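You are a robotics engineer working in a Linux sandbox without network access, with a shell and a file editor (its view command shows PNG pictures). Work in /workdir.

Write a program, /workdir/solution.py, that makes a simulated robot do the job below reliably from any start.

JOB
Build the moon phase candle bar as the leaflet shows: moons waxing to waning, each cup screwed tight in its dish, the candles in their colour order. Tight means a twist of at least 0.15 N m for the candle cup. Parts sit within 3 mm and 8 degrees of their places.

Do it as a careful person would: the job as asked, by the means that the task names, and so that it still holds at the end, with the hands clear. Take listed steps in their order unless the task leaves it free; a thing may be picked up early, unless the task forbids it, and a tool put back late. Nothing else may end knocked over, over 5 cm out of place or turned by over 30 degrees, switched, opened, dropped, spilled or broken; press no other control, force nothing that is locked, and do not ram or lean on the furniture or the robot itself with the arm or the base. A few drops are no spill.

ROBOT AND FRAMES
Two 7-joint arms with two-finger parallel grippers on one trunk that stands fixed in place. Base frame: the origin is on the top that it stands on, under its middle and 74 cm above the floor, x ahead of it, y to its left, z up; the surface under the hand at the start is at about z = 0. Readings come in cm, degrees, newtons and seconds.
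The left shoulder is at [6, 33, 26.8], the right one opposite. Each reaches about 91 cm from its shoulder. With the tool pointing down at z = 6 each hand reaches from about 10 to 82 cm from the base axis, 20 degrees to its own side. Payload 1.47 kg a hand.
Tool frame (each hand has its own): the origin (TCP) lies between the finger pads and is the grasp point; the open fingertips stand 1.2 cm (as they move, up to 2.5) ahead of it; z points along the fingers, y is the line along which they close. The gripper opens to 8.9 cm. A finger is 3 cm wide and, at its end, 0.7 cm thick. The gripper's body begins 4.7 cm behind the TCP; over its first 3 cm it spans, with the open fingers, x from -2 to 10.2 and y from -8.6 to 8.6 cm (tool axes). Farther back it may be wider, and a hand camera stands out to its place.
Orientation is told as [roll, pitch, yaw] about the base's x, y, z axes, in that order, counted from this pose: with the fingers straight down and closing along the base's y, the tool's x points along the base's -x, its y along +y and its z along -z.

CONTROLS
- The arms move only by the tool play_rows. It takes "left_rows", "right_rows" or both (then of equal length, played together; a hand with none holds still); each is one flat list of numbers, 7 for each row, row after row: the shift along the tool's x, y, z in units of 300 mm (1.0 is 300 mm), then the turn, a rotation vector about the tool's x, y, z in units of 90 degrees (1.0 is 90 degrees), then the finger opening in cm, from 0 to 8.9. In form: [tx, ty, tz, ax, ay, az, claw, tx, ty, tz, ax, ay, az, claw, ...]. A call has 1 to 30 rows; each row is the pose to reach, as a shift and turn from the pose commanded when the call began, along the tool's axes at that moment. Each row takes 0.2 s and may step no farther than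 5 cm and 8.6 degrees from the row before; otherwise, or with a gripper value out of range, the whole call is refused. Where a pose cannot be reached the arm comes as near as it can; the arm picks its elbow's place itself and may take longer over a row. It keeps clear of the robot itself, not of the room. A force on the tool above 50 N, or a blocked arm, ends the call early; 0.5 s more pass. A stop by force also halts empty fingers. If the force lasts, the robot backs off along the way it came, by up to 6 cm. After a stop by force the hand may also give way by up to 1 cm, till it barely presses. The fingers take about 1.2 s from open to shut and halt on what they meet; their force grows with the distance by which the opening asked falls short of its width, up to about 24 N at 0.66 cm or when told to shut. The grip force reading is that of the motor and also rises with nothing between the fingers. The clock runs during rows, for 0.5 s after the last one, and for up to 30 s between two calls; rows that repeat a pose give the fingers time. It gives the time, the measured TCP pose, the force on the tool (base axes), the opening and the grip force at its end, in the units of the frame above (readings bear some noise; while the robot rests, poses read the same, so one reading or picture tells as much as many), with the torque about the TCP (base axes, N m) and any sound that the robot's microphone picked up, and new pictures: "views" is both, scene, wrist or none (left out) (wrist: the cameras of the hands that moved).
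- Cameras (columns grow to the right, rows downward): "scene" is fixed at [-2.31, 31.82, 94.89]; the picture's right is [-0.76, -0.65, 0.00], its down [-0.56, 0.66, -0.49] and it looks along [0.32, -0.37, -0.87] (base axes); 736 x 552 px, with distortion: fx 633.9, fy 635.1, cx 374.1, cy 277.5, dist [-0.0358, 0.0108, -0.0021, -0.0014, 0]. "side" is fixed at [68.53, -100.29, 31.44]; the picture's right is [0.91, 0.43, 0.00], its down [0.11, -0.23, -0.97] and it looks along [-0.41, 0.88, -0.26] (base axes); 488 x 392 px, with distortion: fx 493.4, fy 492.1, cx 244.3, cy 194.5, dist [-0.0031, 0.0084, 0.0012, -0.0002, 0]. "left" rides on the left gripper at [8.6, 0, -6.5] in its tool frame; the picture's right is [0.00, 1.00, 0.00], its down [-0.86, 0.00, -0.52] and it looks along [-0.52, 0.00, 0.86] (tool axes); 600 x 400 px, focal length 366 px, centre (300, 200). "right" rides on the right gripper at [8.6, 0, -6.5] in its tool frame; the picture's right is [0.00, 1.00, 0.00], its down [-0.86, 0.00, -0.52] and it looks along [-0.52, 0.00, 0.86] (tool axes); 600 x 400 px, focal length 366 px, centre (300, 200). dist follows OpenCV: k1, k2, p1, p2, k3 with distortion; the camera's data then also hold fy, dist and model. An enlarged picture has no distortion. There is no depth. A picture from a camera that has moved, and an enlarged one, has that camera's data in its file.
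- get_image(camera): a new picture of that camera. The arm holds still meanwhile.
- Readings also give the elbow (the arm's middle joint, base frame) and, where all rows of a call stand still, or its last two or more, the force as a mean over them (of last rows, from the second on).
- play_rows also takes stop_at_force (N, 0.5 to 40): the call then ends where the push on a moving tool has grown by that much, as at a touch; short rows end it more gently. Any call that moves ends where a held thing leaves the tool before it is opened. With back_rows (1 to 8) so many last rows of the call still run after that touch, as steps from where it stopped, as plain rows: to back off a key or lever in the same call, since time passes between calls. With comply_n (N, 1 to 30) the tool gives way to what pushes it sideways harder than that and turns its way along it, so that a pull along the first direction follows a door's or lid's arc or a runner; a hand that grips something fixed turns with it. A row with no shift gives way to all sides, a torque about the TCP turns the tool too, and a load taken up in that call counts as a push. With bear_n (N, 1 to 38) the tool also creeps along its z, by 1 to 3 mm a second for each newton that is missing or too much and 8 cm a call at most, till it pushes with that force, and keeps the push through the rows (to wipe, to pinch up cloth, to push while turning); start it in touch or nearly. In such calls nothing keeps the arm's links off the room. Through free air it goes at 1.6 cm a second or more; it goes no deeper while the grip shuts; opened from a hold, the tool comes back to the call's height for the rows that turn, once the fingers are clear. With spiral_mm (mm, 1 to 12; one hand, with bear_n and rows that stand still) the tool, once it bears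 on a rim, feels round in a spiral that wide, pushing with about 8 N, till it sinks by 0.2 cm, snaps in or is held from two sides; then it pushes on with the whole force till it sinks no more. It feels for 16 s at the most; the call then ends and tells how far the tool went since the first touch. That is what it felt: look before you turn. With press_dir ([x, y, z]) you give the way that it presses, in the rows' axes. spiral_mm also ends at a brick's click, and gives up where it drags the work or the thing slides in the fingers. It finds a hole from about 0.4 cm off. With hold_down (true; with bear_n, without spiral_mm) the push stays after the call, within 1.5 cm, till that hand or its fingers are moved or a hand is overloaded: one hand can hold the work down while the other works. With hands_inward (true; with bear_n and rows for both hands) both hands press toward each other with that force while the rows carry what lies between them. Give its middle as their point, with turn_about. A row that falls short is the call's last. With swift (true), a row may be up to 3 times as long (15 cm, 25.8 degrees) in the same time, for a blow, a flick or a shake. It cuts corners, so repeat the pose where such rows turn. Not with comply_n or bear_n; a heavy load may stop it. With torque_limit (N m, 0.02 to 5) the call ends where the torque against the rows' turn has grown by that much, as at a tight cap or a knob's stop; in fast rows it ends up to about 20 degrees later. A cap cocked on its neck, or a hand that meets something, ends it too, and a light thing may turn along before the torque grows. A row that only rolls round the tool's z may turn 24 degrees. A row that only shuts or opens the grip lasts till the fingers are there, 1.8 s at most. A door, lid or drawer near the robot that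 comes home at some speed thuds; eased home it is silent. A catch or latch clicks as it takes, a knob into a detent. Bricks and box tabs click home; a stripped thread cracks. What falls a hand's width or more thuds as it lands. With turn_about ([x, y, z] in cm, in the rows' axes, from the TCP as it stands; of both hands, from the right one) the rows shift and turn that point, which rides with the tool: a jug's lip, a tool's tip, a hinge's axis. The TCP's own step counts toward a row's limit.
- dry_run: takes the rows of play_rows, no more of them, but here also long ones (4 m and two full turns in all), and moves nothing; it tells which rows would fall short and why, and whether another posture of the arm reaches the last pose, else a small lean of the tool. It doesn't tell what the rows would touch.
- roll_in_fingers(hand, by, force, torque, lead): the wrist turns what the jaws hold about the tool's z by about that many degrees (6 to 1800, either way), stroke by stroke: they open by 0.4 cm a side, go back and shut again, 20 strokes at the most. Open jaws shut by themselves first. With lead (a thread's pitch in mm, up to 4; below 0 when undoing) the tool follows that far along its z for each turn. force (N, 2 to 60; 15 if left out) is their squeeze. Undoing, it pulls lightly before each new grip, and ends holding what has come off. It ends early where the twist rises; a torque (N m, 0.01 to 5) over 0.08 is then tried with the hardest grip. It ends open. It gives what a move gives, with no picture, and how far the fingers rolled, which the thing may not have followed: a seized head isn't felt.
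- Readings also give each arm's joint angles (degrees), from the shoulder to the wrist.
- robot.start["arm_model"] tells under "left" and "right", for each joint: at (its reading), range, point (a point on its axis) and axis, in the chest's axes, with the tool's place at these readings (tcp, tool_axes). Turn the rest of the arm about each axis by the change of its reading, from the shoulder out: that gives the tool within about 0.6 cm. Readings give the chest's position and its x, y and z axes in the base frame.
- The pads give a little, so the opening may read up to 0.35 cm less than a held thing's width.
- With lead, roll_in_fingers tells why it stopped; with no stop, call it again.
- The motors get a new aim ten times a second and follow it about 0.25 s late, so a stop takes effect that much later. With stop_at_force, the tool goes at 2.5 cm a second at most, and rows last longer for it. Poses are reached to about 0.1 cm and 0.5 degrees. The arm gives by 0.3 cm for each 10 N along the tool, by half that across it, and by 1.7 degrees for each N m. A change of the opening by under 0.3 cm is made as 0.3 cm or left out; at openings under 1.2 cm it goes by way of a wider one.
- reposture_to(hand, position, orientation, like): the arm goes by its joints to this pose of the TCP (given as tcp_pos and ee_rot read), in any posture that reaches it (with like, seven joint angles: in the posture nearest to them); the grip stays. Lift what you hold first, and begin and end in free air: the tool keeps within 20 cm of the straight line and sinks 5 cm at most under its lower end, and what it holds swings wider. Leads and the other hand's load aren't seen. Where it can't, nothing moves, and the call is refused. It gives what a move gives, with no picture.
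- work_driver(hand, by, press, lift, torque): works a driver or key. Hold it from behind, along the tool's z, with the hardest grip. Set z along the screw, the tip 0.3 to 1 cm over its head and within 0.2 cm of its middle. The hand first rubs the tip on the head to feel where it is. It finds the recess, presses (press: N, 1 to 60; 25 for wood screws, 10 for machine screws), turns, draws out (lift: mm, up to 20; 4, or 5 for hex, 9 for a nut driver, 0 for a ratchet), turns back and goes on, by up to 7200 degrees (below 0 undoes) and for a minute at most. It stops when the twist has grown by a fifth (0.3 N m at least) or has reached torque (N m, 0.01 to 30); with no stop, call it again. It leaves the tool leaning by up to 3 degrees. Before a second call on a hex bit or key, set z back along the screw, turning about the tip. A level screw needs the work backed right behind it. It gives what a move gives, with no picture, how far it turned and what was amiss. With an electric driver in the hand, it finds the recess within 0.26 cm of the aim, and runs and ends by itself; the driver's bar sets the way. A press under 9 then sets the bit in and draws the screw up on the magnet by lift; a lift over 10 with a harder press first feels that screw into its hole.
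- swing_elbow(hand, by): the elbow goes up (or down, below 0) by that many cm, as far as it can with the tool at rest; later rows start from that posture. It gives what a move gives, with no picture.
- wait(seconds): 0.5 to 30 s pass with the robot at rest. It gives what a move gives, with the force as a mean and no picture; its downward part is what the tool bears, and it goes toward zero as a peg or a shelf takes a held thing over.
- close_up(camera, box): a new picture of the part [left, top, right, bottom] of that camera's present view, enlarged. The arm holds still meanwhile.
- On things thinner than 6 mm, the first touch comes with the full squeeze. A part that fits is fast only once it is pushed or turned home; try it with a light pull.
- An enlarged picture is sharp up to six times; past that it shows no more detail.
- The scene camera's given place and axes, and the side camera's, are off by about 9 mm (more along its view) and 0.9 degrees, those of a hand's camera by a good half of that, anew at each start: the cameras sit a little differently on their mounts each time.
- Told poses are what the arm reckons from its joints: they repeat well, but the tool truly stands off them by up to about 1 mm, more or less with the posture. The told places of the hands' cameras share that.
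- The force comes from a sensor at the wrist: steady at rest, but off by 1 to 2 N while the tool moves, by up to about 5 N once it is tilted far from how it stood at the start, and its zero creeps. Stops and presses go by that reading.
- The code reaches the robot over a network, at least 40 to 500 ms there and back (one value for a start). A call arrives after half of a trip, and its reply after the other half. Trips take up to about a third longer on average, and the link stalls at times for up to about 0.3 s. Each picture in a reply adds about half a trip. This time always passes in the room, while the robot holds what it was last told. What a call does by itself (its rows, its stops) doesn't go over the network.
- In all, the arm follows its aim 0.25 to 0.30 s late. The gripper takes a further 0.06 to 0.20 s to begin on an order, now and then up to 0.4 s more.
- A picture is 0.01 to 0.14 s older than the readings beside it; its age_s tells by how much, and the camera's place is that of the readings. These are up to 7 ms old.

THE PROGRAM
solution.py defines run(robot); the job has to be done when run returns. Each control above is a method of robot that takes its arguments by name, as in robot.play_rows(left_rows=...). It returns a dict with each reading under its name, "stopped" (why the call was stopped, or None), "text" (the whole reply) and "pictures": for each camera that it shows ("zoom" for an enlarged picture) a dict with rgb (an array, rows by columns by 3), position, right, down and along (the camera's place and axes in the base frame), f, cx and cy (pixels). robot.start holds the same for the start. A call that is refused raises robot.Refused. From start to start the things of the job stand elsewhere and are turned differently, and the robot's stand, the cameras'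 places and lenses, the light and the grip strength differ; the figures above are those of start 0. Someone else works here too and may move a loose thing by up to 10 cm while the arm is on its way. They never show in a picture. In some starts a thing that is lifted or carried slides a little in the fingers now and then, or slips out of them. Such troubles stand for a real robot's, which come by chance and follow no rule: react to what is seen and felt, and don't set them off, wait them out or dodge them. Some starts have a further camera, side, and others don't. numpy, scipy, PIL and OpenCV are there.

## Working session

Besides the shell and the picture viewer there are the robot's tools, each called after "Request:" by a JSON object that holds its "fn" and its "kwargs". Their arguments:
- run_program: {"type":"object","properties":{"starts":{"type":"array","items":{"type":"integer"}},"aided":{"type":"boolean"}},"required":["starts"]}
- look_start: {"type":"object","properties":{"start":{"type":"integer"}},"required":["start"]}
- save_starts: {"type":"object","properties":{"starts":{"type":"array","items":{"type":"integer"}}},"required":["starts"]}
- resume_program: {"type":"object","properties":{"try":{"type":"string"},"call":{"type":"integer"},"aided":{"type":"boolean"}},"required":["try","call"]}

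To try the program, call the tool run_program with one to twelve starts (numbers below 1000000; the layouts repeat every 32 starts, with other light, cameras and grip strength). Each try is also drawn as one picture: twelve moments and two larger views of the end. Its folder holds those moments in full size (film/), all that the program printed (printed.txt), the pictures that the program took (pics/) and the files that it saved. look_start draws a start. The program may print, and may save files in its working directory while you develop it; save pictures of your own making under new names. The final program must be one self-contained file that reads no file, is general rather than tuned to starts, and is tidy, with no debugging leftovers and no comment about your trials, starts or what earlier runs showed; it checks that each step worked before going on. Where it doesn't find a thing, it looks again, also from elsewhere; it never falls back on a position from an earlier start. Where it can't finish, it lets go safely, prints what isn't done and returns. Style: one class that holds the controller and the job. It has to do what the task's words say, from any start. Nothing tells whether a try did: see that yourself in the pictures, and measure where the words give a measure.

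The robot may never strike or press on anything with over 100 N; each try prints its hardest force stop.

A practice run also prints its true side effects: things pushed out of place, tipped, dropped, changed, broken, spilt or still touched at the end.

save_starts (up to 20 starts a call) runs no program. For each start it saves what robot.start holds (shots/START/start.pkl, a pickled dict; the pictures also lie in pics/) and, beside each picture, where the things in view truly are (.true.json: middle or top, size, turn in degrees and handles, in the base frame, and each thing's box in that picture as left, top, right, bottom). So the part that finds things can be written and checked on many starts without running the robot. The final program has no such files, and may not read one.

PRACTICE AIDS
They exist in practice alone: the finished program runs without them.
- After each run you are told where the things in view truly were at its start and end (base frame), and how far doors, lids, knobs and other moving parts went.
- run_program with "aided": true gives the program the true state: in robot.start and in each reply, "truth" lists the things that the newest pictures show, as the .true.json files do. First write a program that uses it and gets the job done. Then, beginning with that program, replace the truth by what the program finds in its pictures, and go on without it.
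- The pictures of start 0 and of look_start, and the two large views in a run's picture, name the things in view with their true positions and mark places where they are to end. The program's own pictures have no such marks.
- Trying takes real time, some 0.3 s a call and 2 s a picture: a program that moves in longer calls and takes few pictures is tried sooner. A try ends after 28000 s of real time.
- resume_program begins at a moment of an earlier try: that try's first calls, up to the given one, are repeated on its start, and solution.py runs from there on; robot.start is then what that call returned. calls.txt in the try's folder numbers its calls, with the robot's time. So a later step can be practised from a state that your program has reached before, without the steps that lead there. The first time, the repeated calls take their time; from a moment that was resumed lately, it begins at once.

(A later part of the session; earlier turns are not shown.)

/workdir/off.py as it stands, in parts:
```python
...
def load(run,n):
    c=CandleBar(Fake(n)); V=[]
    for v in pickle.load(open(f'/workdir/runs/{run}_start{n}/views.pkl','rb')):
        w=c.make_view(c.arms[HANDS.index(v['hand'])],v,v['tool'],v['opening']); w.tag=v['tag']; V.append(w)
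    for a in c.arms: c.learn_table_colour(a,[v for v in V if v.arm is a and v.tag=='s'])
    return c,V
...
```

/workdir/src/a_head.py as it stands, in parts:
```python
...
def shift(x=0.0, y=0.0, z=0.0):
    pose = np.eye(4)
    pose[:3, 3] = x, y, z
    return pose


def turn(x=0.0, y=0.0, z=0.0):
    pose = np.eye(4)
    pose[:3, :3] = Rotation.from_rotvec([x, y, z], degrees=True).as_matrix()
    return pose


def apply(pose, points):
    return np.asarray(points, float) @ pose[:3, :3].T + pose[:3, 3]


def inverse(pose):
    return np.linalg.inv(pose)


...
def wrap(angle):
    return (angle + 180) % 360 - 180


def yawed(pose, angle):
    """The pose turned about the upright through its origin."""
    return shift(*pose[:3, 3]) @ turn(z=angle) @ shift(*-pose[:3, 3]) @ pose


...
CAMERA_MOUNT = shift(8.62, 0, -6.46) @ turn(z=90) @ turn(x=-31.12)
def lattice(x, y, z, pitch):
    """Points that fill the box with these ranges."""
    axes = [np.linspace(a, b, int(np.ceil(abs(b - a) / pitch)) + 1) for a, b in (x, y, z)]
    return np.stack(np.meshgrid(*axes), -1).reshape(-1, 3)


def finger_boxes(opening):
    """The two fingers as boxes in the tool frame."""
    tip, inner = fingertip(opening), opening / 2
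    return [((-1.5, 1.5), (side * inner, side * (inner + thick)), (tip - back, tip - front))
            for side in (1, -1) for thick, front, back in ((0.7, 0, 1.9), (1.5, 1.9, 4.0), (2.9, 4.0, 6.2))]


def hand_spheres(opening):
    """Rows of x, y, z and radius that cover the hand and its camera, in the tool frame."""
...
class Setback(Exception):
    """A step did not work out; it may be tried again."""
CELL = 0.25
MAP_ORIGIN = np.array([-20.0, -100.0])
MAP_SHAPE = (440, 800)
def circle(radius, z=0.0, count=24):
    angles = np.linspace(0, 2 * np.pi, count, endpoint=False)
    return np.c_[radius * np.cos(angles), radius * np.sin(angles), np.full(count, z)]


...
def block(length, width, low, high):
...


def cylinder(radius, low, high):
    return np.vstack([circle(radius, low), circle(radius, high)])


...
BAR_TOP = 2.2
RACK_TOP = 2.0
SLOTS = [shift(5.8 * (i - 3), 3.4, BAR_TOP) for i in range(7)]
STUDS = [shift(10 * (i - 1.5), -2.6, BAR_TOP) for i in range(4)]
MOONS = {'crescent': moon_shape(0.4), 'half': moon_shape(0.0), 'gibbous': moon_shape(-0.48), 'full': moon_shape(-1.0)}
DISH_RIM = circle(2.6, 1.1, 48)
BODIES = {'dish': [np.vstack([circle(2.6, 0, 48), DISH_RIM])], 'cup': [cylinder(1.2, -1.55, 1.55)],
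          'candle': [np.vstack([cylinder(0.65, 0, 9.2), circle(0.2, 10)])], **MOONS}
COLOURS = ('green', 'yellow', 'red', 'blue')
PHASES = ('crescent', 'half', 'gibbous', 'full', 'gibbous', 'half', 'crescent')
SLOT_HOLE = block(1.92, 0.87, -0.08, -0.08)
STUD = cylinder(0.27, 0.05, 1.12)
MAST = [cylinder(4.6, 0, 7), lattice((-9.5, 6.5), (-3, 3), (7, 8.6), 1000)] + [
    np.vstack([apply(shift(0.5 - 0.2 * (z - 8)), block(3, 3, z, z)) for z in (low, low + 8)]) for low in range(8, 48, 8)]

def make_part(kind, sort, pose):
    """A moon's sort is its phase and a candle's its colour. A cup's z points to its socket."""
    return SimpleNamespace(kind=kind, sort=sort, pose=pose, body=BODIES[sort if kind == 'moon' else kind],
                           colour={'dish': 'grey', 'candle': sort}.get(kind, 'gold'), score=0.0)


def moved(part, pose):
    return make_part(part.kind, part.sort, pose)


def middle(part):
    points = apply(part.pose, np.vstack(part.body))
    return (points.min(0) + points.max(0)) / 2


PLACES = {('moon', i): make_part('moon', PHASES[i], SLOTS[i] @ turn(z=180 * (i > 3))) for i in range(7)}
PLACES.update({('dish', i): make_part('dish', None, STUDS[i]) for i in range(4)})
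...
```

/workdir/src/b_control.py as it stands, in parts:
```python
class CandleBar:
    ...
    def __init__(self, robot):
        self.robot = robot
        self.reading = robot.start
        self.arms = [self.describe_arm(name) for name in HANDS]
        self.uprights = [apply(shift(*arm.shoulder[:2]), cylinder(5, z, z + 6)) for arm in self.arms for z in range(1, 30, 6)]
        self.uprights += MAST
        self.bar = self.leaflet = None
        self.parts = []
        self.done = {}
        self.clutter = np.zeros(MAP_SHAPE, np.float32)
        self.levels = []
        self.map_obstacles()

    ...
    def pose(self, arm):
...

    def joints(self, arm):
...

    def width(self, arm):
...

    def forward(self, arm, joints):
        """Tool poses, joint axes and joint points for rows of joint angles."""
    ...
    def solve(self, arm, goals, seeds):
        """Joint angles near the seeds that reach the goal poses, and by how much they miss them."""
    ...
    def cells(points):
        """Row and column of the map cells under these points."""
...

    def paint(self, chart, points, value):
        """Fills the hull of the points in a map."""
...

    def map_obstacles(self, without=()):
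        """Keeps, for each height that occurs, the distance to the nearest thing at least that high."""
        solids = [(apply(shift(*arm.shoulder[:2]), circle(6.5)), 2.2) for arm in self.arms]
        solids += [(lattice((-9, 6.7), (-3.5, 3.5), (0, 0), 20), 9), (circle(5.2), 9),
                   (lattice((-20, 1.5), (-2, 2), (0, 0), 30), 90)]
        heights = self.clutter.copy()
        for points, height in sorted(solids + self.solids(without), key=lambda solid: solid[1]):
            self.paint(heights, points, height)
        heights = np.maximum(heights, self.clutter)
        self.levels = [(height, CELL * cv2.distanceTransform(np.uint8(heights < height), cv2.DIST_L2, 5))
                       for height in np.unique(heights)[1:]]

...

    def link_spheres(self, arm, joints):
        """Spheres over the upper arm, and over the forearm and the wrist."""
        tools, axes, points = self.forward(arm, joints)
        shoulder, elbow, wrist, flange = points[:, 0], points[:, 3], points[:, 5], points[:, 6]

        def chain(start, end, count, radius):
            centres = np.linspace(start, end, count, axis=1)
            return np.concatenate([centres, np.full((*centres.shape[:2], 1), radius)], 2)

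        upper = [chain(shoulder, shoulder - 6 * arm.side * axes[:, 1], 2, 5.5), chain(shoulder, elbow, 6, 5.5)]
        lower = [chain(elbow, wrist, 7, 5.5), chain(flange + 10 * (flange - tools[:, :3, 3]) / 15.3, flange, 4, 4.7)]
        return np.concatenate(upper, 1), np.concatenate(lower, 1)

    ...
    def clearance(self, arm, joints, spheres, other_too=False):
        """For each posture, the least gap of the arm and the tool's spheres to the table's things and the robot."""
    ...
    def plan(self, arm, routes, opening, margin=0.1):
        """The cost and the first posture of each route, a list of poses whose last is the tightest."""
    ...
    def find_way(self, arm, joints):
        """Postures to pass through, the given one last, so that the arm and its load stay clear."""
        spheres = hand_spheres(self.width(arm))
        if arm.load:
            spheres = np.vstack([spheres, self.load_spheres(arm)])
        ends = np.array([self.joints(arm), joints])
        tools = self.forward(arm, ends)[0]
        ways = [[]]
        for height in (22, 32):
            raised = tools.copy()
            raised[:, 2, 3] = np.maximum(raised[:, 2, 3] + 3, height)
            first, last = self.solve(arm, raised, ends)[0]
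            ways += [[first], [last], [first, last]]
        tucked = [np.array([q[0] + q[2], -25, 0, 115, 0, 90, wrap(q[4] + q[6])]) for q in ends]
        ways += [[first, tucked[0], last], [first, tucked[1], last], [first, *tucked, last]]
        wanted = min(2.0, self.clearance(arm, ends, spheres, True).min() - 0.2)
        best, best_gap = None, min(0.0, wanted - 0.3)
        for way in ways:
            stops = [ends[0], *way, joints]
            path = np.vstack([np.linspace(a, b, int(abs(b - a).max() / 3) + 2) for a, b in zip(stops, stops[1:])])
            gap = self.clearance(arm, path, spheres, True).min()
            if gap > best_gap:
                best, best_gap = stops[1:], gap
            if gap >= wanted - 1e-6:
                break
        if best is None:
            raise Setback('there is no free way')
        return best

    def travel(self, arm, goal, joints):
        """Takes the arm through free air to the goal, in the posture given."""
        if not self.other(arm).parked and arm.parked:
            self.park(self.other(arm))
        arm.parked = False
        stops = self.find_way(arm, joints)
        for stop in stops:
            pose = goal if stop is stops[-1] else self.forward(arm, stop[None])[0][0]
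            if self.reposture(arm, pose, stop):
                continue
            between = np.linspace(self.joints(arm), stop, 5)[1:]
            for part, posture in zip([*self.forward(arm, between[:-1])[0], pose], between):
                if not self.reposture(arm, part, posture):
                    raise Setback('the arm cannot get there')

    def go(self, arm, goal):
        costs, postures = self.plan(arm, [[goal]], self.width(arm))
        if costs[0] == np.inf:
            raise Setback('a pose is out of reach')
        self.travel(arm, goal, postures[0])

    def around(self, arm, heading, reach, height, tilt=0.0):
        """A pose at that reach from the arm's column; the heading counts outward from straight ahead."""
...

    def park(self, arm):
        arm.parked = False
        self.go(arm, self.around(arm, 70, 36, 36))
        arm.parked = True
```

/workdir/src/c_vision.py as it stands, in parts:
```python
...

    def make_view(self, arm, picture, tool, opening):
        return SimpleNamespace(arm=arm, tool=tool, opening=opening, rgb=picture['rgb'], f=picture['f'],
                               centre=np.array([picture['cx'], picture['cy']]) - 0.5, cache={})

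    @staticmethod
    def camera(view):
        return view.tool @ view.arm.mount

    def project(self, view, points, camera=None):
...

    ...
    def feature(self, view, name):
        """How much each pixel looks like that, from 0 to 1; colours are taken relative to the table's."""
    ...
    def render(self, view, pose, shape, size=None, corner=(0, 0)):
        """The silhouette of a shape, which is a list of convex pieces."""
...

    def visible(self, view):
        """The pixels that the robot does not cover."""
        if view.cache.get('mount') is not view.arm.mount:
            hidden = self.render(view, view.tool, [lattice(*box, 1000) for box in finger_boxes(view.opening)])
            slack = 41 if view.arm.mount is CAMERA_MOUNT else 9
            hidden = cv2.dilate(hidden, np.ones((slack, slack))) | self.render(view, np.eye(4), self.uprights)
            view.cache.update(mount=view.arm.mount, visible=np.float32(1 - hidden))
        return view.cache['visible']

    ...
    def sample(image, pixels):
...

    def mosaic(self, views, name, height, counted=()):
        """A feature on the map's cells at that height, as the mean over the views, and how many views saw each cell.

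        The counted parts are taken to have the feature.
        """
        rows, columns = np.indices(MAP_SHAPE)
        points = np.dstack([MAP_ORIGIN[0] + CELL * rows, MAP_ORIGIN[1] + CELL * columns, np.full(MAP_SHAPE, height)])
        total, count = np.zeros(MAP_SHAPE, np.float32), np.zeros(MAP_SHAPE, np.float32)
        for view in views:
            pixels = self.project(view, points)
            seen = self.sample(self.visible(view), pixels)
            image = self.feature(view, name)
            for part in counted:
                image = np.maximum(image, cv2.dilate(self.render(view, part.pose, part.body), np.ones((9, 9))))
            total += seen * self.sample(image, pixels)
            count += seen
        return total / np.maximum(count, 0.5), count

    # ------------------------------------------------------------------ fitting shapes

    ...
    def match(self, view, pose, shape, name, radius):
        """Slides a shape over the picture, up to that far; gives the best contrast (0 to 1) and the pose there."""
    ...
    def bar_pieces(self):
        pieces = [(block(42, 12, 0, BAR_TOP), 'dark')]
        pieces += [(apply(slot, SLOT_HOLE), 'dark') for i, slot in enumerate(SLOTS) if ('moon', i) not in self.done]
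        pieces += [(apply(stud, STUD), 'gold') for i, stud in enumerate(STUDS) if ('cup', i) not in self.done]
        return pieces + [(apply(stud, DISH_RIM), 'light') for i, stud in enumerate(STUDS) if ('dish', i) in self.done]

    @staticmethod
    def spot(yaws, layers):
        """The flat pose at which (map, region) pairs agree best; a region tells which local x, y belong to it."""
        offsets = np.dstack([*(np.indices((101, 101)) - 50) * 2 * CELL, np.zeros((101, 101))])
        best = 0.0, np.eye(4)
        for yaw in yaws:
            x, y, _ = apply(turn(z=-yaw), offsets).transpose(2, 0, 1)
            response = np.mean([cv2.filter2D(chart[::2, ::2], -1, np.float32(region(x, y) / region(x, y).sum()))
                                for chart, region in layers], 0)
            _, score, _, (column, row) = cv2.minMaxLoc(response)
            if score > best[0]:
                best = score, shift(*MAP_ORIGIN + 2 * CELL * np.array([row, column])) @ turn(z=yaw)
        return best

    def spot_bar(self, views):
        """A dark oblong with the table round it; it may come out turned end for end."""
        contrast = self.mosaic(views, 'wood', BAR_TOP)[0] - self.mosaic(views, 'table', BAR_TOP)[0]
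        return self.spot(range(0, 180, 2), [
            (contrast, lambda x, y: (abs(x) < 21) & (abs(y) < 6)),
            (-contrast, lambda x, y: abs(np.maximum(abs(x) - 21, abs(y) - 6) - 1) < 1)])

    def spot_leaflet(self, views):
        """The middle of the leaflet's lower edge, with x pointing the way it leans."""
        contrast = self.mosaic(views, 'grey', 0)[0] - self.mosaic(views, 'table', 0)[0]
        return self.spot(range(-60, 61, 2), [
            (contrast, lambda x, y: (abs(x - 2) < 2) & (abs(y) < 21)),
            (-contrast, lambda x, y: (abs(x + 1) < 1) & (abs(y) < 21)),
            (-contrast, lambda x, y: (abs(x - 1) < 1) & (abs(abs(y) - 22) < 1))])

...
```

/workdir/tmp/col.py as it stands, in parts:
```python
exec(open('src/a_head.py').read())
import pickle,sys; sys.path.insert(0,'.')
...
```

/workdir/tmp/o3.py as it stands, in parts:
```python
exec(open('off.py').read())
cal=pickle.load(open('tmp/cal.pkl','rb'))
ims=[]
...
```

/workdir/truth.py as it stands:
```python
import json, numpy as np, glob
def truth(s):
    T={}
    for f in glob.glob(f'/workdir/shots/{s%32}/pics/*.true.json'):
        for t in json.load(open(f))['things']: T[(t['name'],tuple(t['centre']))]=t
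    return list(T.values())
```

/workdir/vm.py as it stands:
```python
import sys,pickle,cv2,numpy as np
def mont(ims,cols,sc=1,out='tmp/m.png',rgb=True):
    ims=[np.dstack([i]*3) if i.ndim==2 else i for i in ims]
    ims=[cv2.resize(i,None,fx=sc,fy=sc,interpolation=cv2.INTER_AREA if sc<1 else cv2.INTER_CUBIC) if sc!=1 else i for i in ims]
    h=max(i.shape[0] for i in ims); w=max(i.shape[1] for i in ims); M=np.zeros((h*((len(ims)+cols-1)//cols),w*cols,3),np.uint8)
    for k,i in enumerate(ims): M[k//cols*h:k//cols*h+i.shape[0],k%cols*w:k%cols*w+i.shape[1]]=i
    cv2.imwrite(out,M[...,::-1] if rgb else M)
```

```bash
cd /workdir; python - <<'E'
s=open('src/a_head.py').read()
i=s.index("DISH_RIM ="); j=s.index("COLOURS =")
s=s[:i]+'''DISH_RIM = circle(2.6, 1.1, 48)
CANDLE_TIP = np.vstack([circle(0.65, 9.2), circle(0.2, 10)])
SHAPES = {'dish': [DISH_RIM], 'cup': [cylinder(1.2, -1.55, 1.55)], 'candle': [np.vstack([circle(0.65, 1.6), CANDLE_TIP])], **MOONS}
HIDDEN = {'moon': [block(1.6, 0.7, -1.1, 0)], 'dish': [cylinder(2.6, 0, 1.1)], 'cup': [],
          'candle': [cylinder(0.65, 0, 1.6), cylinder(0.1, 10, 11)]}
'''+s[j:]
i=s.index("def make_part"); j=s.index("def moved")
s=s[:i]+'''def make_part(kind, sort, pose):
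    """A moon's sort is its phase and a candle's its colour. The shape is what shows of the body; a cup's z points to its socket."""
    shape = SHAPES[sort if kind == 'moon' else kind]
    return SimpleNamespace(kind=kind, sort=sort, pose=pose, shape=shape, body=shape + HIDDEN[kind],
                           colour={'dish': 'grey', 'candle': sort}.get(kind, 'gold'), score=0.0)


'''+s[j:]
s=s.replace("points = apply(part.pose, np.vstack(part.body))\n    return (points.min(0)","points = apply(part.pose, np.vstack(part.shape))\n    return (points.min(0)")
s=s.replace('''PLACES = {(''','''def standing(part):
    return part.pose[2, 2] > 0.7


PLACES = {(''')
s+='''DEPTHS = {'moon': 1.1, 'dish': 1.2, 'cup': 0.6, 'candle': 1.7}
THREAD = 0.3
LEVELS = np.array([1.2, 2.2, 2.5, 3.5, 4.6, 5.7, 7.6, 9, 11.7, 15, 21, 30, 90])
'''
open('src/a_head.py','w').write(s)

s=open('src/b_control.py').read()
s=s.replace('''        self.uprights = [apply(shift(*arm.shoulder[:2]), cylinder(5, z, z + 6)) for arm in self.arms for z in range(1, 30, 6)]
        self.uprights += MAST
''','''        column = [cylinder(6.5, 0, 1.5)] + [cylinder(5, z, z + 6) for z in range(1, 30, 6)]
        self.uprights = MAST + [apply(shift(*arm.shoulder[:2]), piece) for arm in self.arms for piece in column]
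''').replace("self.done = {}","self.done = set()")
i=s.index("    def map_obstacles"); j=s.index("    def link_spheres")
s=s[:i]+'''    def placed(self):
        return [moved(PLACES[key], self.bar @ PLACES[key].pose) for key in self.done]

    def map_obstacles(self, without=None):
        """Keeps, for each level, the distance to the nearest thing at least that high."""
        solids = [apply(shift(*arm.shoulder[:2]), circle(6.5, 2.2)) for arm in self.arms]
        solids += [lattice((-9, 7), (-3.5, 3.5), (9, 9), 20), circle(5.2, 9), lattice((-20, 1.5), (-2, 2), (90, 90), 30)]
        if self.bar is not None:
            solids += [apply(self.bar, block(42, 12, 0, BAR_TOP))] + [apply(self.bar @ stud, STUD) for stud in STUDS]
            solids += [apply(self.leaflet, lattice((0.55 * low - 0.5, 21), (-21.5, 21.5), (high, high), 50))
                       for low, high in zip(np.r_[0, LEVELS], LEVELS[:-1])]
            solids += [apply(part.pose, np.vstack(part.body)) for part in self.parts + self.placed() if part is not without]
        heights = np.zeros(MAP_SHAPE, np.float32)
        for points in sorted(solids, key=lambda points: points[:, 2].max()):
            self.paint(heights, points, points[:, 2].max())
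        heights = np.searchsorted(LEVELS + 0.06, np.maximum(heights, self.clutter)) + (heights + self.clutter > 0)
        self.levels = [(LEVELS[level - 1], CELL * cv2.distanceTransform(np.uint8(heights < level), cv2.DIST_L2, 5))
                       for level in np.unique(heights[heights > 0])]

    def room(self, spheres):
        """The gaps between spheres and the things on the table; the fingertips' small spheres may skim over them."""
        row, column = self.cells(spheres)
        z, radius = spheres[..., 2], spheres[..., 3]
        trust = np.where(radius < 0.3, 25, 1)
        gaps = trust * z
        for height, distance in self.levels:
            gaps = np.minimum(gaps, np.hypot(distance[row, column], trust * np.maximum(z - height, 0)))
        return gaps - radius

'''+s[j:]
i=s.index("        spheres = hand_spheres(self.width(arm))\n        if arm.load"); j=s.index("    def travel")
s=s[:i]+'''        spheres = hand_spheres(self.width(arm))
        if arm.load:
            spheres = np.vstack([spheres, np.pad(apply(arm.load.pose, np.vstack(arm.load.body)), [(0, 0), (0, 1)])])
        spheres[:, 3] = np.maximum(spheres[:, 3], 0.3)
        ends = np.array([self.joints(arm), joints])
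        tools = self.forward(arm, ends)[0]
        ways = [[]]
        for height in (20, 32):
            raised = tools.copy()
            raised[:, 2, 3] = np.maximum(raised[:, 2, 3] + 5, height)
            first, last = self.solve(arm, raised, ends)[0]
            ways += [[first], [last], [first, last]]
        tucked = [np.array([q[0] + q[2], -25, 0, 115, 0, 90, wrap(q[4] + q[6])]) for q in ends]
        ways += [[first, tucked[0], last], [first, tucked[1], last], [first, *tucked, last]]
        end_gaps = self.clearance(arm, ends, spheres, True)
        best, best_gap = None, min(0.0, end_gaps.min() - 0.5)
        for way in ways:
            stops = [ends[0], *way, joints]
            path = np.vstack([np.linspace(a, b, int(abs(b - a).max() / 3) + 2) for a, b in zip(stops, stops[1:])])
            gaps = self.clearance(arm, path, spheres, True)
            away = np.linalg.norm(self.forward(arm, path)[0][:, None, :3, 3] - tools[:, :3, 3], axis=2)
            if (gaps >= np.minimum(2.5, (end_gaps - 0.3 + 0.1 * away).min(1))).all():
                return stops[1:]
            if gaps.min() > best_gap:
                best, best_gap = stops[1:], gaps.min()
        if best is None:
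            raise Setback('there is no free way')
        return best

'''+s[j:]
s=s.replace('''    def go(self, arm, goal):
        costs, postures = self.plan(arm, [[goal]], self.width(arm))
        if costs[0] == np.inf:
            raise Setback('a pose is out of reach')
        self.travel(arm, goal, postures[0])
''','''    def go(self, arm, goals, penalties=0.0):
        """Travels to the handiest of these poses."""
        costs, postures = self.plan(arm, [[goal] for goal in goals], self.width(arm), margin=1.0)
        best = np.argmin(costs + penalties)
        if (costs + penalties)[best] == np.inf:
            raise Setback('a pose is out of reach')
        self.travel(arm, goals[best], postures[best])
''').replace("self.go(arm, self.around(arm, 70, 36, 36))","self.go(arm, [self.around(arm, 70, 36, 36)])")
open('src/b_control.py','w').write(s)

s=open('src/c_vision.py').read()
i=s.index("    def make_view"); j=s.index("    @staticmethod\n    def camera")
s=s[:i]+'''    def make_view(self, arm, picture, tool, opening):
        view = SimpleNamespace(arm=arm, tool=tool, opening=opening, load=arm.load, rgb=picture['rgb'], f=picture['f'],
                               centre=np.array([picture['cx'], picture['cy']]) - 0.5, cache={})
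        return self.unmasked(view)

'''+s[j:]
i=s.index("    def visible"); j=s.index("    @staticmethod\n    def sample")
s=s[:i]+'''    def unmasked(self, view):
        """The view with all pixels counted as visible that the robot does not cover."""
        hidden = self.render(view, view.tool, [lattice(*box, 1000) for box in finger_boxes(view.opening)])
        slack = 41 if view.arm.mount is CAMERA_MOUNT else 9
        hidden = cv2.dilate(hidden, np.ones((slack, slack))) | self.render(view, np.eye(4), self.uprights)
        return SimpleNamespace(**{**vars(view), 'visible': np.float32(1 - hidden)})

    def cover(self, view, parts):
        """The pixels that these parts take up, with a margin."""
        mask = np.zeros(view.rgb.shape[:2], np.uint8)
        for part in parts:
            mask |= self.render(view, part.pose, part.body)
        return cv2.dilate(mask, np.ones((9, 9)))

    def masked(self, view, parts=()):
        """The view without the pixels of these parts and of the hand's load."""
        held = [moved(view.load, view.tool @ view.load.pose)] if view.load else []
        return SimpleNamespace(**{**vars(view), 'visible': view.visible * (1 - self.cover(view, [*parts, *held]))})

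'''+s[j:]
s=s.replace("self.visible(view)","view.visible")
i=s.index("    def mosaic"); j=s.index("    # ------------------------------------------------------------------ fitting")
s=s[:i]+'''    def mosaic(self, views, name, height, known=()):
        """A feature on the map's cells at that height, as the mean over the views; known parts count as bare table."""
        rows, columns = np.indices(MAP_SHAPE)
        points = np.float32(np.dstack([MAP_ORIGIN[0] + CELL * rows, MAP_ORIGIN[1] + CELL * columns, np.ones(MAP_SHAPE)]))
        total, count = np.zeros(MAP_SHAPE, np.float32), np.zeros(MAP_SHAPE, np.float32)
        for view in views:
            seen = cv2.transform(points, (inverse(self.camera(view)) @ shift(z=height - 1))[:3])
            pixels = view.f * seen[..., :2] / np.maximum(seen[..., 2:], 0.01) + np.float32(view.centre)
            weight = self.sample(view.visible, pixels)
            image = np.where(self.cover(view, known), np.float32(name == 'table'), self.feature(view, name))
            total += weight * self.sample(image, pixels)
            count += weight
        return total / np.maximum(count, 1)

'''+s[j:]
s=s.replace("BAR_TOP)[0]","BAR_TOP)").replace("'grey', 0)[0]","'grey', 0)").replace("'table', 0)[0]","'table', 0)")
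s=s.replace("np.dstack([*(np.indices((101, 101)) - 50) * 2 * CELL, np.zeros((101, 101))])","np.dstack([*(np.indices((101, 101)) - 49.5) * 2 * CELL, np.zeros((101, 101))])")
s=s.replace("shift(*MAP_ORIGIN + 2 * CELL * np.array([row, column]))","shift(*MAP_ORIGIN + 2 * CELL * np.array([row, column]) - CELL)")
s=s.replace('''        return pieces + [(apply(stud, DISH_RIM), 'light') for i, stud in enumerate(STUDS) if ('dish', i) in self.done]
''','''        pieces += [(apply(stud, DISH_RIM), 'light') for i, stud in enumerate(STUDS) if ('dish', i) in self.done]
        return pieces + [(apply(PLACES[key].pose, PLACES[key].shape[0]), 'gold') for key in self.done if key[0] == 'cup']
''')
open('src/c_vision.py','w').write(s)
E
cat > src/d_stock.py <<'E'

    # ------------------------------------------------------------------ finding the parts

    def peaks(self, views, name, heights, radius, least, ground=1.0):
        """Places where a feature stands out in a round patch at these heights; the ground map weighs them."""
        chart = np.mean([self.mosaic(views, name, height, self.parts + self.placed()) for height in heights], 0)
        distance = CELL * np.hypot(*np.indices((41, 41)) - 20)
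        patch, ring = distance <= radius, abs(distance - radius - 1.2) < 0.6
        response = cv2.filter2D(chart, -1, np.float32(patch / patch.sum() - ring / ring.sum()))
        self.paint(response, apply(self.leaflet, lattice((0, 60), (-21, 21), (0, 0), 60)), 0)
        tops = (response * ground > least) & (response >= cv2.dilate(response, np.uint8(distance <= 2)))
        return [shift(*MAP_ORIGIN + CELL * cell) for cell in np.argwhere(tops)]

    def best_views(self, views, point, count=5):
        """The nearest views that show the surroundings of a point."""
        def rank(view):
            shown = self.sample(view.visible, self.project(view, point + circle(2.0)[None])).mean()
            return np.linalg.norm(self.camera(view)[:3, 3] - point) / (shown ** 3 + 1e-6)

        return [view for view in sorted(views, key=rank)[:count] if rank(view) < 130]

    def rate(self, views, part, radius):
        """The part moved to where the views show it best, with the mean contrast as its score."""
        scores, poses = zip(*[self.match(view, part.pose, part.shape, part.colour, radius) for view in views])
        found = moved(part, np.average(poses, 0, np.maximum(scores, 0.01) ** 2))
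        found.score = np.mean(scores)
        return found

    def recognise(self, views, guesses, radius, yaws=()):
        """The guess that the views bear out best, after turning the better ones by the yaws, one after another."""
        rated = sorted((self.rate(views, guess, radius) for guess in guesses), key=lambda part: -part.score)
        for yaw in yaws:
            rated = [max([self.rate(views, moved(part, yawed(part.pose, angle)), 0.4) for angle in (0, -yaw, yaw)],
                         key=lambda part: part.score) for part in rated[:3]]
        return max(rated, key=lambda part: part.score)

    def lacking(self, kind, sort=None):
        """How many such parts are still wanted that are neither in a hand nor in the stock."""
        def count(parts):
            return sum(part.kind == kind and sort in (None, part.sort) for part in parts if part)

        return count(PLACES.values()) - count(self.placed() + self.parts + [arm.load for arm in self.arms])

    def adopt(self, views, spots, guesses, yaws=(), least=0.42):
        """Tries the guesses at each spot and adds the clearest finds to the stock, as far as they are wanted."""
        found = []
        for spot in spots:
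            rivals = [moved(guess, spot @ guess.pose) for guess in guesses]
            near = self.best_views(views, middle(rivals[0]))
            if near:
                found.append(self.recognise(near, rivals, 1.0, yaws))
        for part in sorted(found, key=lambda part: -part.score):
            apart = all(np.linalg.norm(middle(part) - middle(other)) > 2.3 for other in self.parts + self.placed())
            if part.score > least and apart and self.lacking(part.kind, part.sort if part.kind == 'candle' else None) > 0:
                self.parts.append(part)

    def take_stock(self, views):
        """Finds the loose parts, and maps whatever else is not bare table."""
        self.parts = []
        bare = cv2.blur(self.mosaic(views, 'table', RACK_TOP), (17, 17))
        for colour in COLOURS:
            if self.lacking('candle', colour):
                spots = self.peaks(views, colour, [3, 6, 9], 0.6, 0.25, bare < 0.4)
                self.adopt(views, spots, [make_part('candle', colour, shift(z=0.6))])
        if self.lacking('moon'):
            guesses = [make_part('moon', phase, shift(z=RACK_TOP) @ turn(z=yaw) @ shift(x=-lean))
                       for phase, lean in zip(PHASES, (1.0, 0.8, 0.4, 0)) for yaw in range(0, 360, 30)]
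            self.adopt(views, self.peaks(views, 'gold', [2.5, 4, 5.5], 0.9, 0.12, bare < 0.4), guesses, (10, 4))
        if self.lacking('cup'):
            poses = [shift(z=1.2) @ turn(z=yaw) @ turn(y=90) for yaw in range(0, 180, 30)] + [shift(z=1.55)]
            guesses = [make_part('cup', None, pose) for pose in poses]
            self.adopt(views, self.peaks(views, 'gold', [1.2], 1.2, 0.25), guesses, (10, 4), 0.35)
        if self.lacking('dish'):
            self.adopt(views, self.peaks(views, 'grey', [1.1], 2.5, 0.3), [make_part('dish', None, np.eye(4))], least=0.6)
        self.map_clutter(views)

    def map_clutter(self, views):
        """What is not seen to be bare table counts as high as a box, but as low as a rack round racked parts."""
        bar = SimpleNamespace(pose=self.bar, body=[block(42, 12, 0, BAR_TOP)])
        leaflet = SimpleNamespace(pose=self.leaflet, body=[np.vstack([lattice((0, 20), (-21, 21), (0, 0), 50),
                                                                      lattice((16, 16), (-21, 21), (29, 29), 50)])])
        bare = self.mosaic(views, 'table', 1.0, self.parts + self.placed() + [bar, leaflet])
        heights = np.full(MAP_SHAPE, 4.6, np.float32)
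        for part in self.parts:
            if part.kind in ('moon', 'candle') and standing(part):
                self.paint(heights, apply(part.pose, circle(5.0)), BAR_TOP)
        self.clutter = heights * cv2.morphologyEx(np.uint8(bare < 0.4), cv2.MORPH_OPEN, np.ones((3, 3)))
        self.map_obstacles()
E
sed -i "s/if not hasattr(CandleBar,'solids').*//" off.py
cat > tmp/a.py <<'E'
exec(open('/workdir/off.py').read())
cal=pickle.load(open('tmp/cal.pkl','rb'))
def report(c,n):
    T=truth(n); out=''
    for kind in DEPTHS:
        out+=' |'+kind
        for p in c.parts:
            if p.kind!=kind: continue
            ctr=apply(p.pose,[0.55*(p.kind=='moon' and p.sort!='full'),0,0])
            ts=[t for t in T if p.kind in t['name'] and 'bar' not in t['name']]
            out+=' %d'%(100*p.score)
            if ts:
                t=min(ts,key=lambda t:np.hypot(*(ctr[:2]-t['centre'][:2]))); e=np.hypot(*(ctr[:2]-t['centre'][:2]))
                if e>.25: out+='(e%.1f)'%e
                if p.kind=='moon' and (p.sort not in t['name'] or abs(wrap(yaw(p.pose)-t['yaw']))>8 and p.sort!='full'): out+='WRONG'
    print(n,out)
ims=[]
for n in (0,1,2,3,4,11,13,16):
    c,V=load('015',n)
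    for a in c.arms:
        if (n,a.name) in cal: a.mount,c.bar=cal[n,a.name]
    V=[c.unmasked(v) for v in V]
    t=time.time()
    sc,c.leaflet=c.spot_leaflet(V)
    c.take_stock(V); print('%.1fs %.2f %.0f'%(time.time()-t,sc,yaw(c.leaflet)),end=' ')
    report(c,n)
    H=np.zeros(MAP_SHAPE)
    for h,d in c.levels: H[d==0]=h
    ims.append(cv2.applyColorMap(np.uint8(np.clip(np.sqrt(H/20),0,1)*255),cv2.COLORMAP_TURBO)[20:400,40:760][::-1,::-1,::-1])
mont(ims,2,1.0)
E
python tmp/a.py
```

```text
8.1s 0.71 6 0  |moon 78 78 76 73 71 70 66WRONG |dish 85 78 74 69 |cup 67 64 56 54 |candle 77 76 76 80
8.1s 0.69 0 1  |moon 80(e0.3) 75 74 74 73 71 70 |dish 89 76 76 74 |cup 61 61 59 55 |candle 77 77 63 83
9.3s 0.70 10 2  |moon 84 79 78 77 75 73 72 |dish 88 82 82 75 |cup 67 62 61 61 |candle 69 70 63 71
7.5s 0.70 2 3  |moon 80 75 74(e0.3) 72 70(e0.4) 67 52WRONG |dish 82 82 78 75(e0.3) |cup 63 57 54 50 |candle 73 68 75 84
8.2s 0.70 -8 4  |moon 77 73 72 70 70 66 64 |dish 89 81 78 65 |cup 66 59 54 52 |candle 74 74 78 78
7.1s 0.69 -8 11  |moon 85 80 76 76 74 73 72 |dish 82 80 78 77 |cup 65 64 62 58 |candle 80 70 69 80
7.2s 0.71 0 13  |moon 78 74 73 70 68 65 63 |dish 73 67 65(e0.5) 62 |cup 61 50 49 49 |candle 64 68 67 70
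8.2s 0.73 -18 16  |moon 80 79 75 71 67 66 63 |dish 83 83 80 |cup 67 63 60 58 |candle 80 80 80 85
```

View /workdir/tmp/m.png

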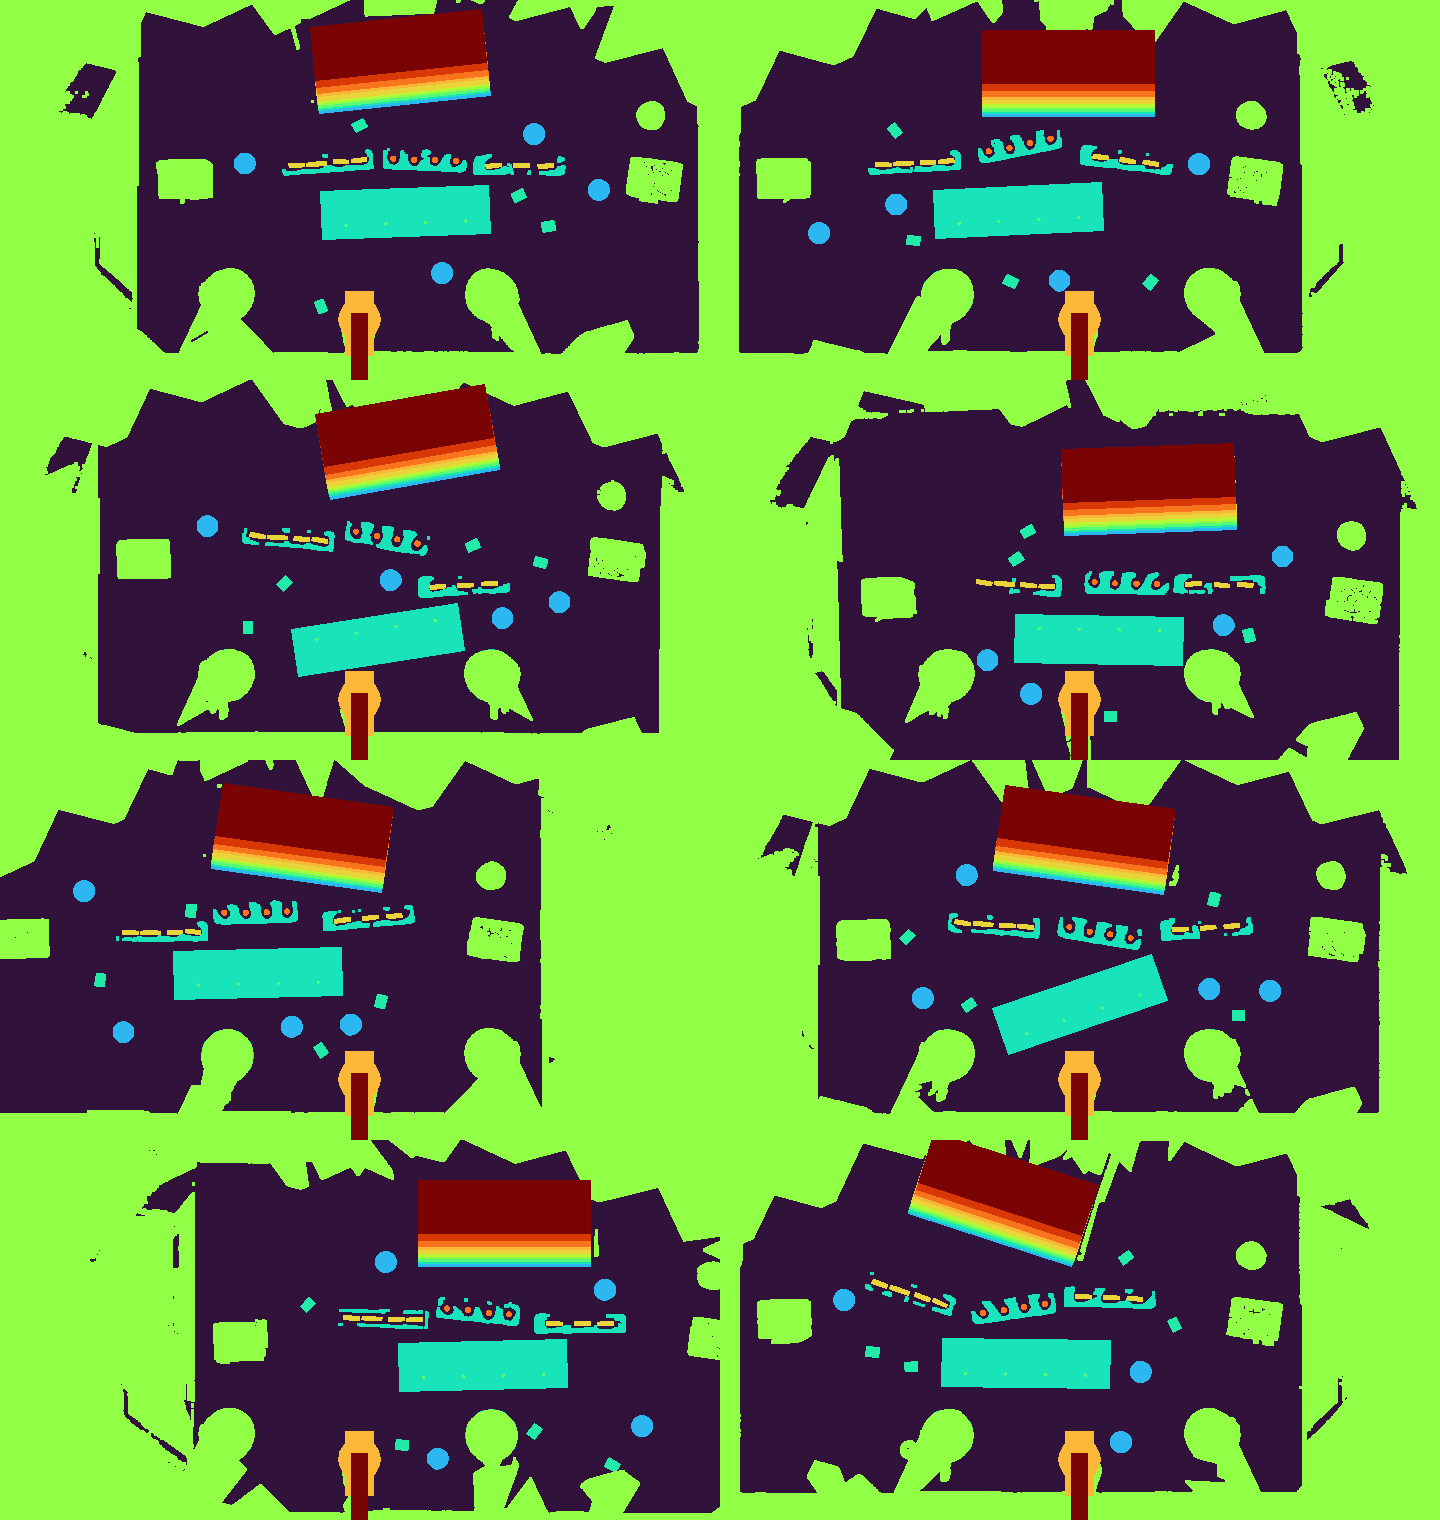

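```bash
cd /workdir; grep -l -i "roll" runs/0*/printed.txt; for r in 010 011 012; do echo == $r; grep -i -n "roll\|twist" runs/${r}_start0/printed.txt | cut -c1-700 | head -8; done; ls runs/008_start0/pics runs/009_start0/pics | head -40
```

```text
runs/012_start0/printed.txt
runs/014_start13/printed.txt
== 010
== 011
== 012
12:roll t 154.4 [22.82  4.44  6.61] err [-0.21  0.08 -0.02] [ 0.39 -0.31 -0.1 ] F [0.3, 0.2, 0.1] T [-0.03, 0.04, -0.01] w 3.49 0.1  ['fingers rolled: 360.0', 'strokes: 3']
14:roll t 182.6 [22.85  4.44  6.54] err [-0.18  0.08 -0.09] [ 0.08 -0.4  -0.4 ] F [0.1, 0.1, 0.1] T [-0.03, 0.02, -0.01] w 3.49 0.0  ['fingers rolled: 360.0', 'strokes: 3']
16:roll t 216.0 [22.89  4.46  6.44] err [-0.14  0.1  -0.19] [ -0.8    0.96 117.39] F [0.4, 0.1, 0.3] T [-0.01, 0.05, -0.02] w 3.49 0.1 the twist at the wrist rose to the torque asked for ['fingers rolled: 235.0', 'strokes: 4', 'stopped: the twist at the wrist rose to the torque asked for']
18:roll t 228.5 [22.9   4.45  6.42] err [-0.13  0.09 -0.21] [ -0.83   1.13 116.79] F [0.3, 0.1, 0.1] T [-0.01, 0.05, -0.01] w 3.49 0.1 the twist at the wrist rose to the torque asked for ['fingers rolled: 0.0', 'strokes: 2', 'stopped: the twist at the wrist rose to the torque asked for']
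runs/008_start0/pics:
000_left.json
000_left.png
000_right.json
000_right.png
000_scene.json
000_scene.png
000_side.json
000_side.png
013_left.json
013_left.png
017_left.json
017_left.png
020_left.json
020_left.png
026_left.json
026_left.png
027_zoom.json
027_zoom.png
030_left.json
030_left.png
031_zoom.json
031_zoom.png
032_zoom.json
032_zoom.png
034_left.json
034_left.png
048_left.json
048_left.png
056_left.json
056_left.png

runs/009_start0/pics:
000_left.json
000_left.png
000_right.json
000_right.png
000_scene.json
000_scene.png
000_side.json
```

```bash
cd /workdir; ls runs/010_start0/pics/*.png runs/011_start0/pics/*.png runs/012_start0/pics/*.png | grep -v 000_ | xargs -n1 basename | tr '\n' ' '; cat > tmp/b.py <<'E'
exec(open('/workdir/off.py').read())
cal=pickle.load(open('tmp/cal.pkl','rb'))
ims=[]
for n in (0,1,3,4):
    c,V=load('015',n)
    for a in c.arms:
        if (n,a.name) in cal: a.mount,c.bar=cal[n,a.name]
    V=[c.unmasked(v) for v in V]
    sc,c.leaflet=c.spot_leaflet(V); c.take_stock(V)
    for p in c.parts:
        if p.kind!='cup': continue
        for v in c.best_views(V,middle(p),3):
            u=c.project(v,middle(p)); d=np.linalg.norm(c.camera(v)[:3,3]-middle(p)); s=d/6
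            im=cv2.warpAffine(v.rgb,np.float32([[s,0,80-s*u[0]],[0,s,80-s*u[1]]]),(160,160),flags=cv2.INTER_CUBIC)
            ims.append(im)
mont(ims,12,0.85)
E
python tmp/b.py
```

```text
005_left.png 007_left.png 009_left.png 014_left.png 019_left.png 021_left.png 030_left.png 044_left.png 051_left.png 058_left.png 063_left.png 064_zoom.png 065_zoom.png 071_left.png 073_left.png 077_left.png 082_left.png 091_left.png 093_left.png 097_left.png 106_zoom.png 109_zoom.png 112_zoom.png 115_zoom.png 118_zoom.png 
```

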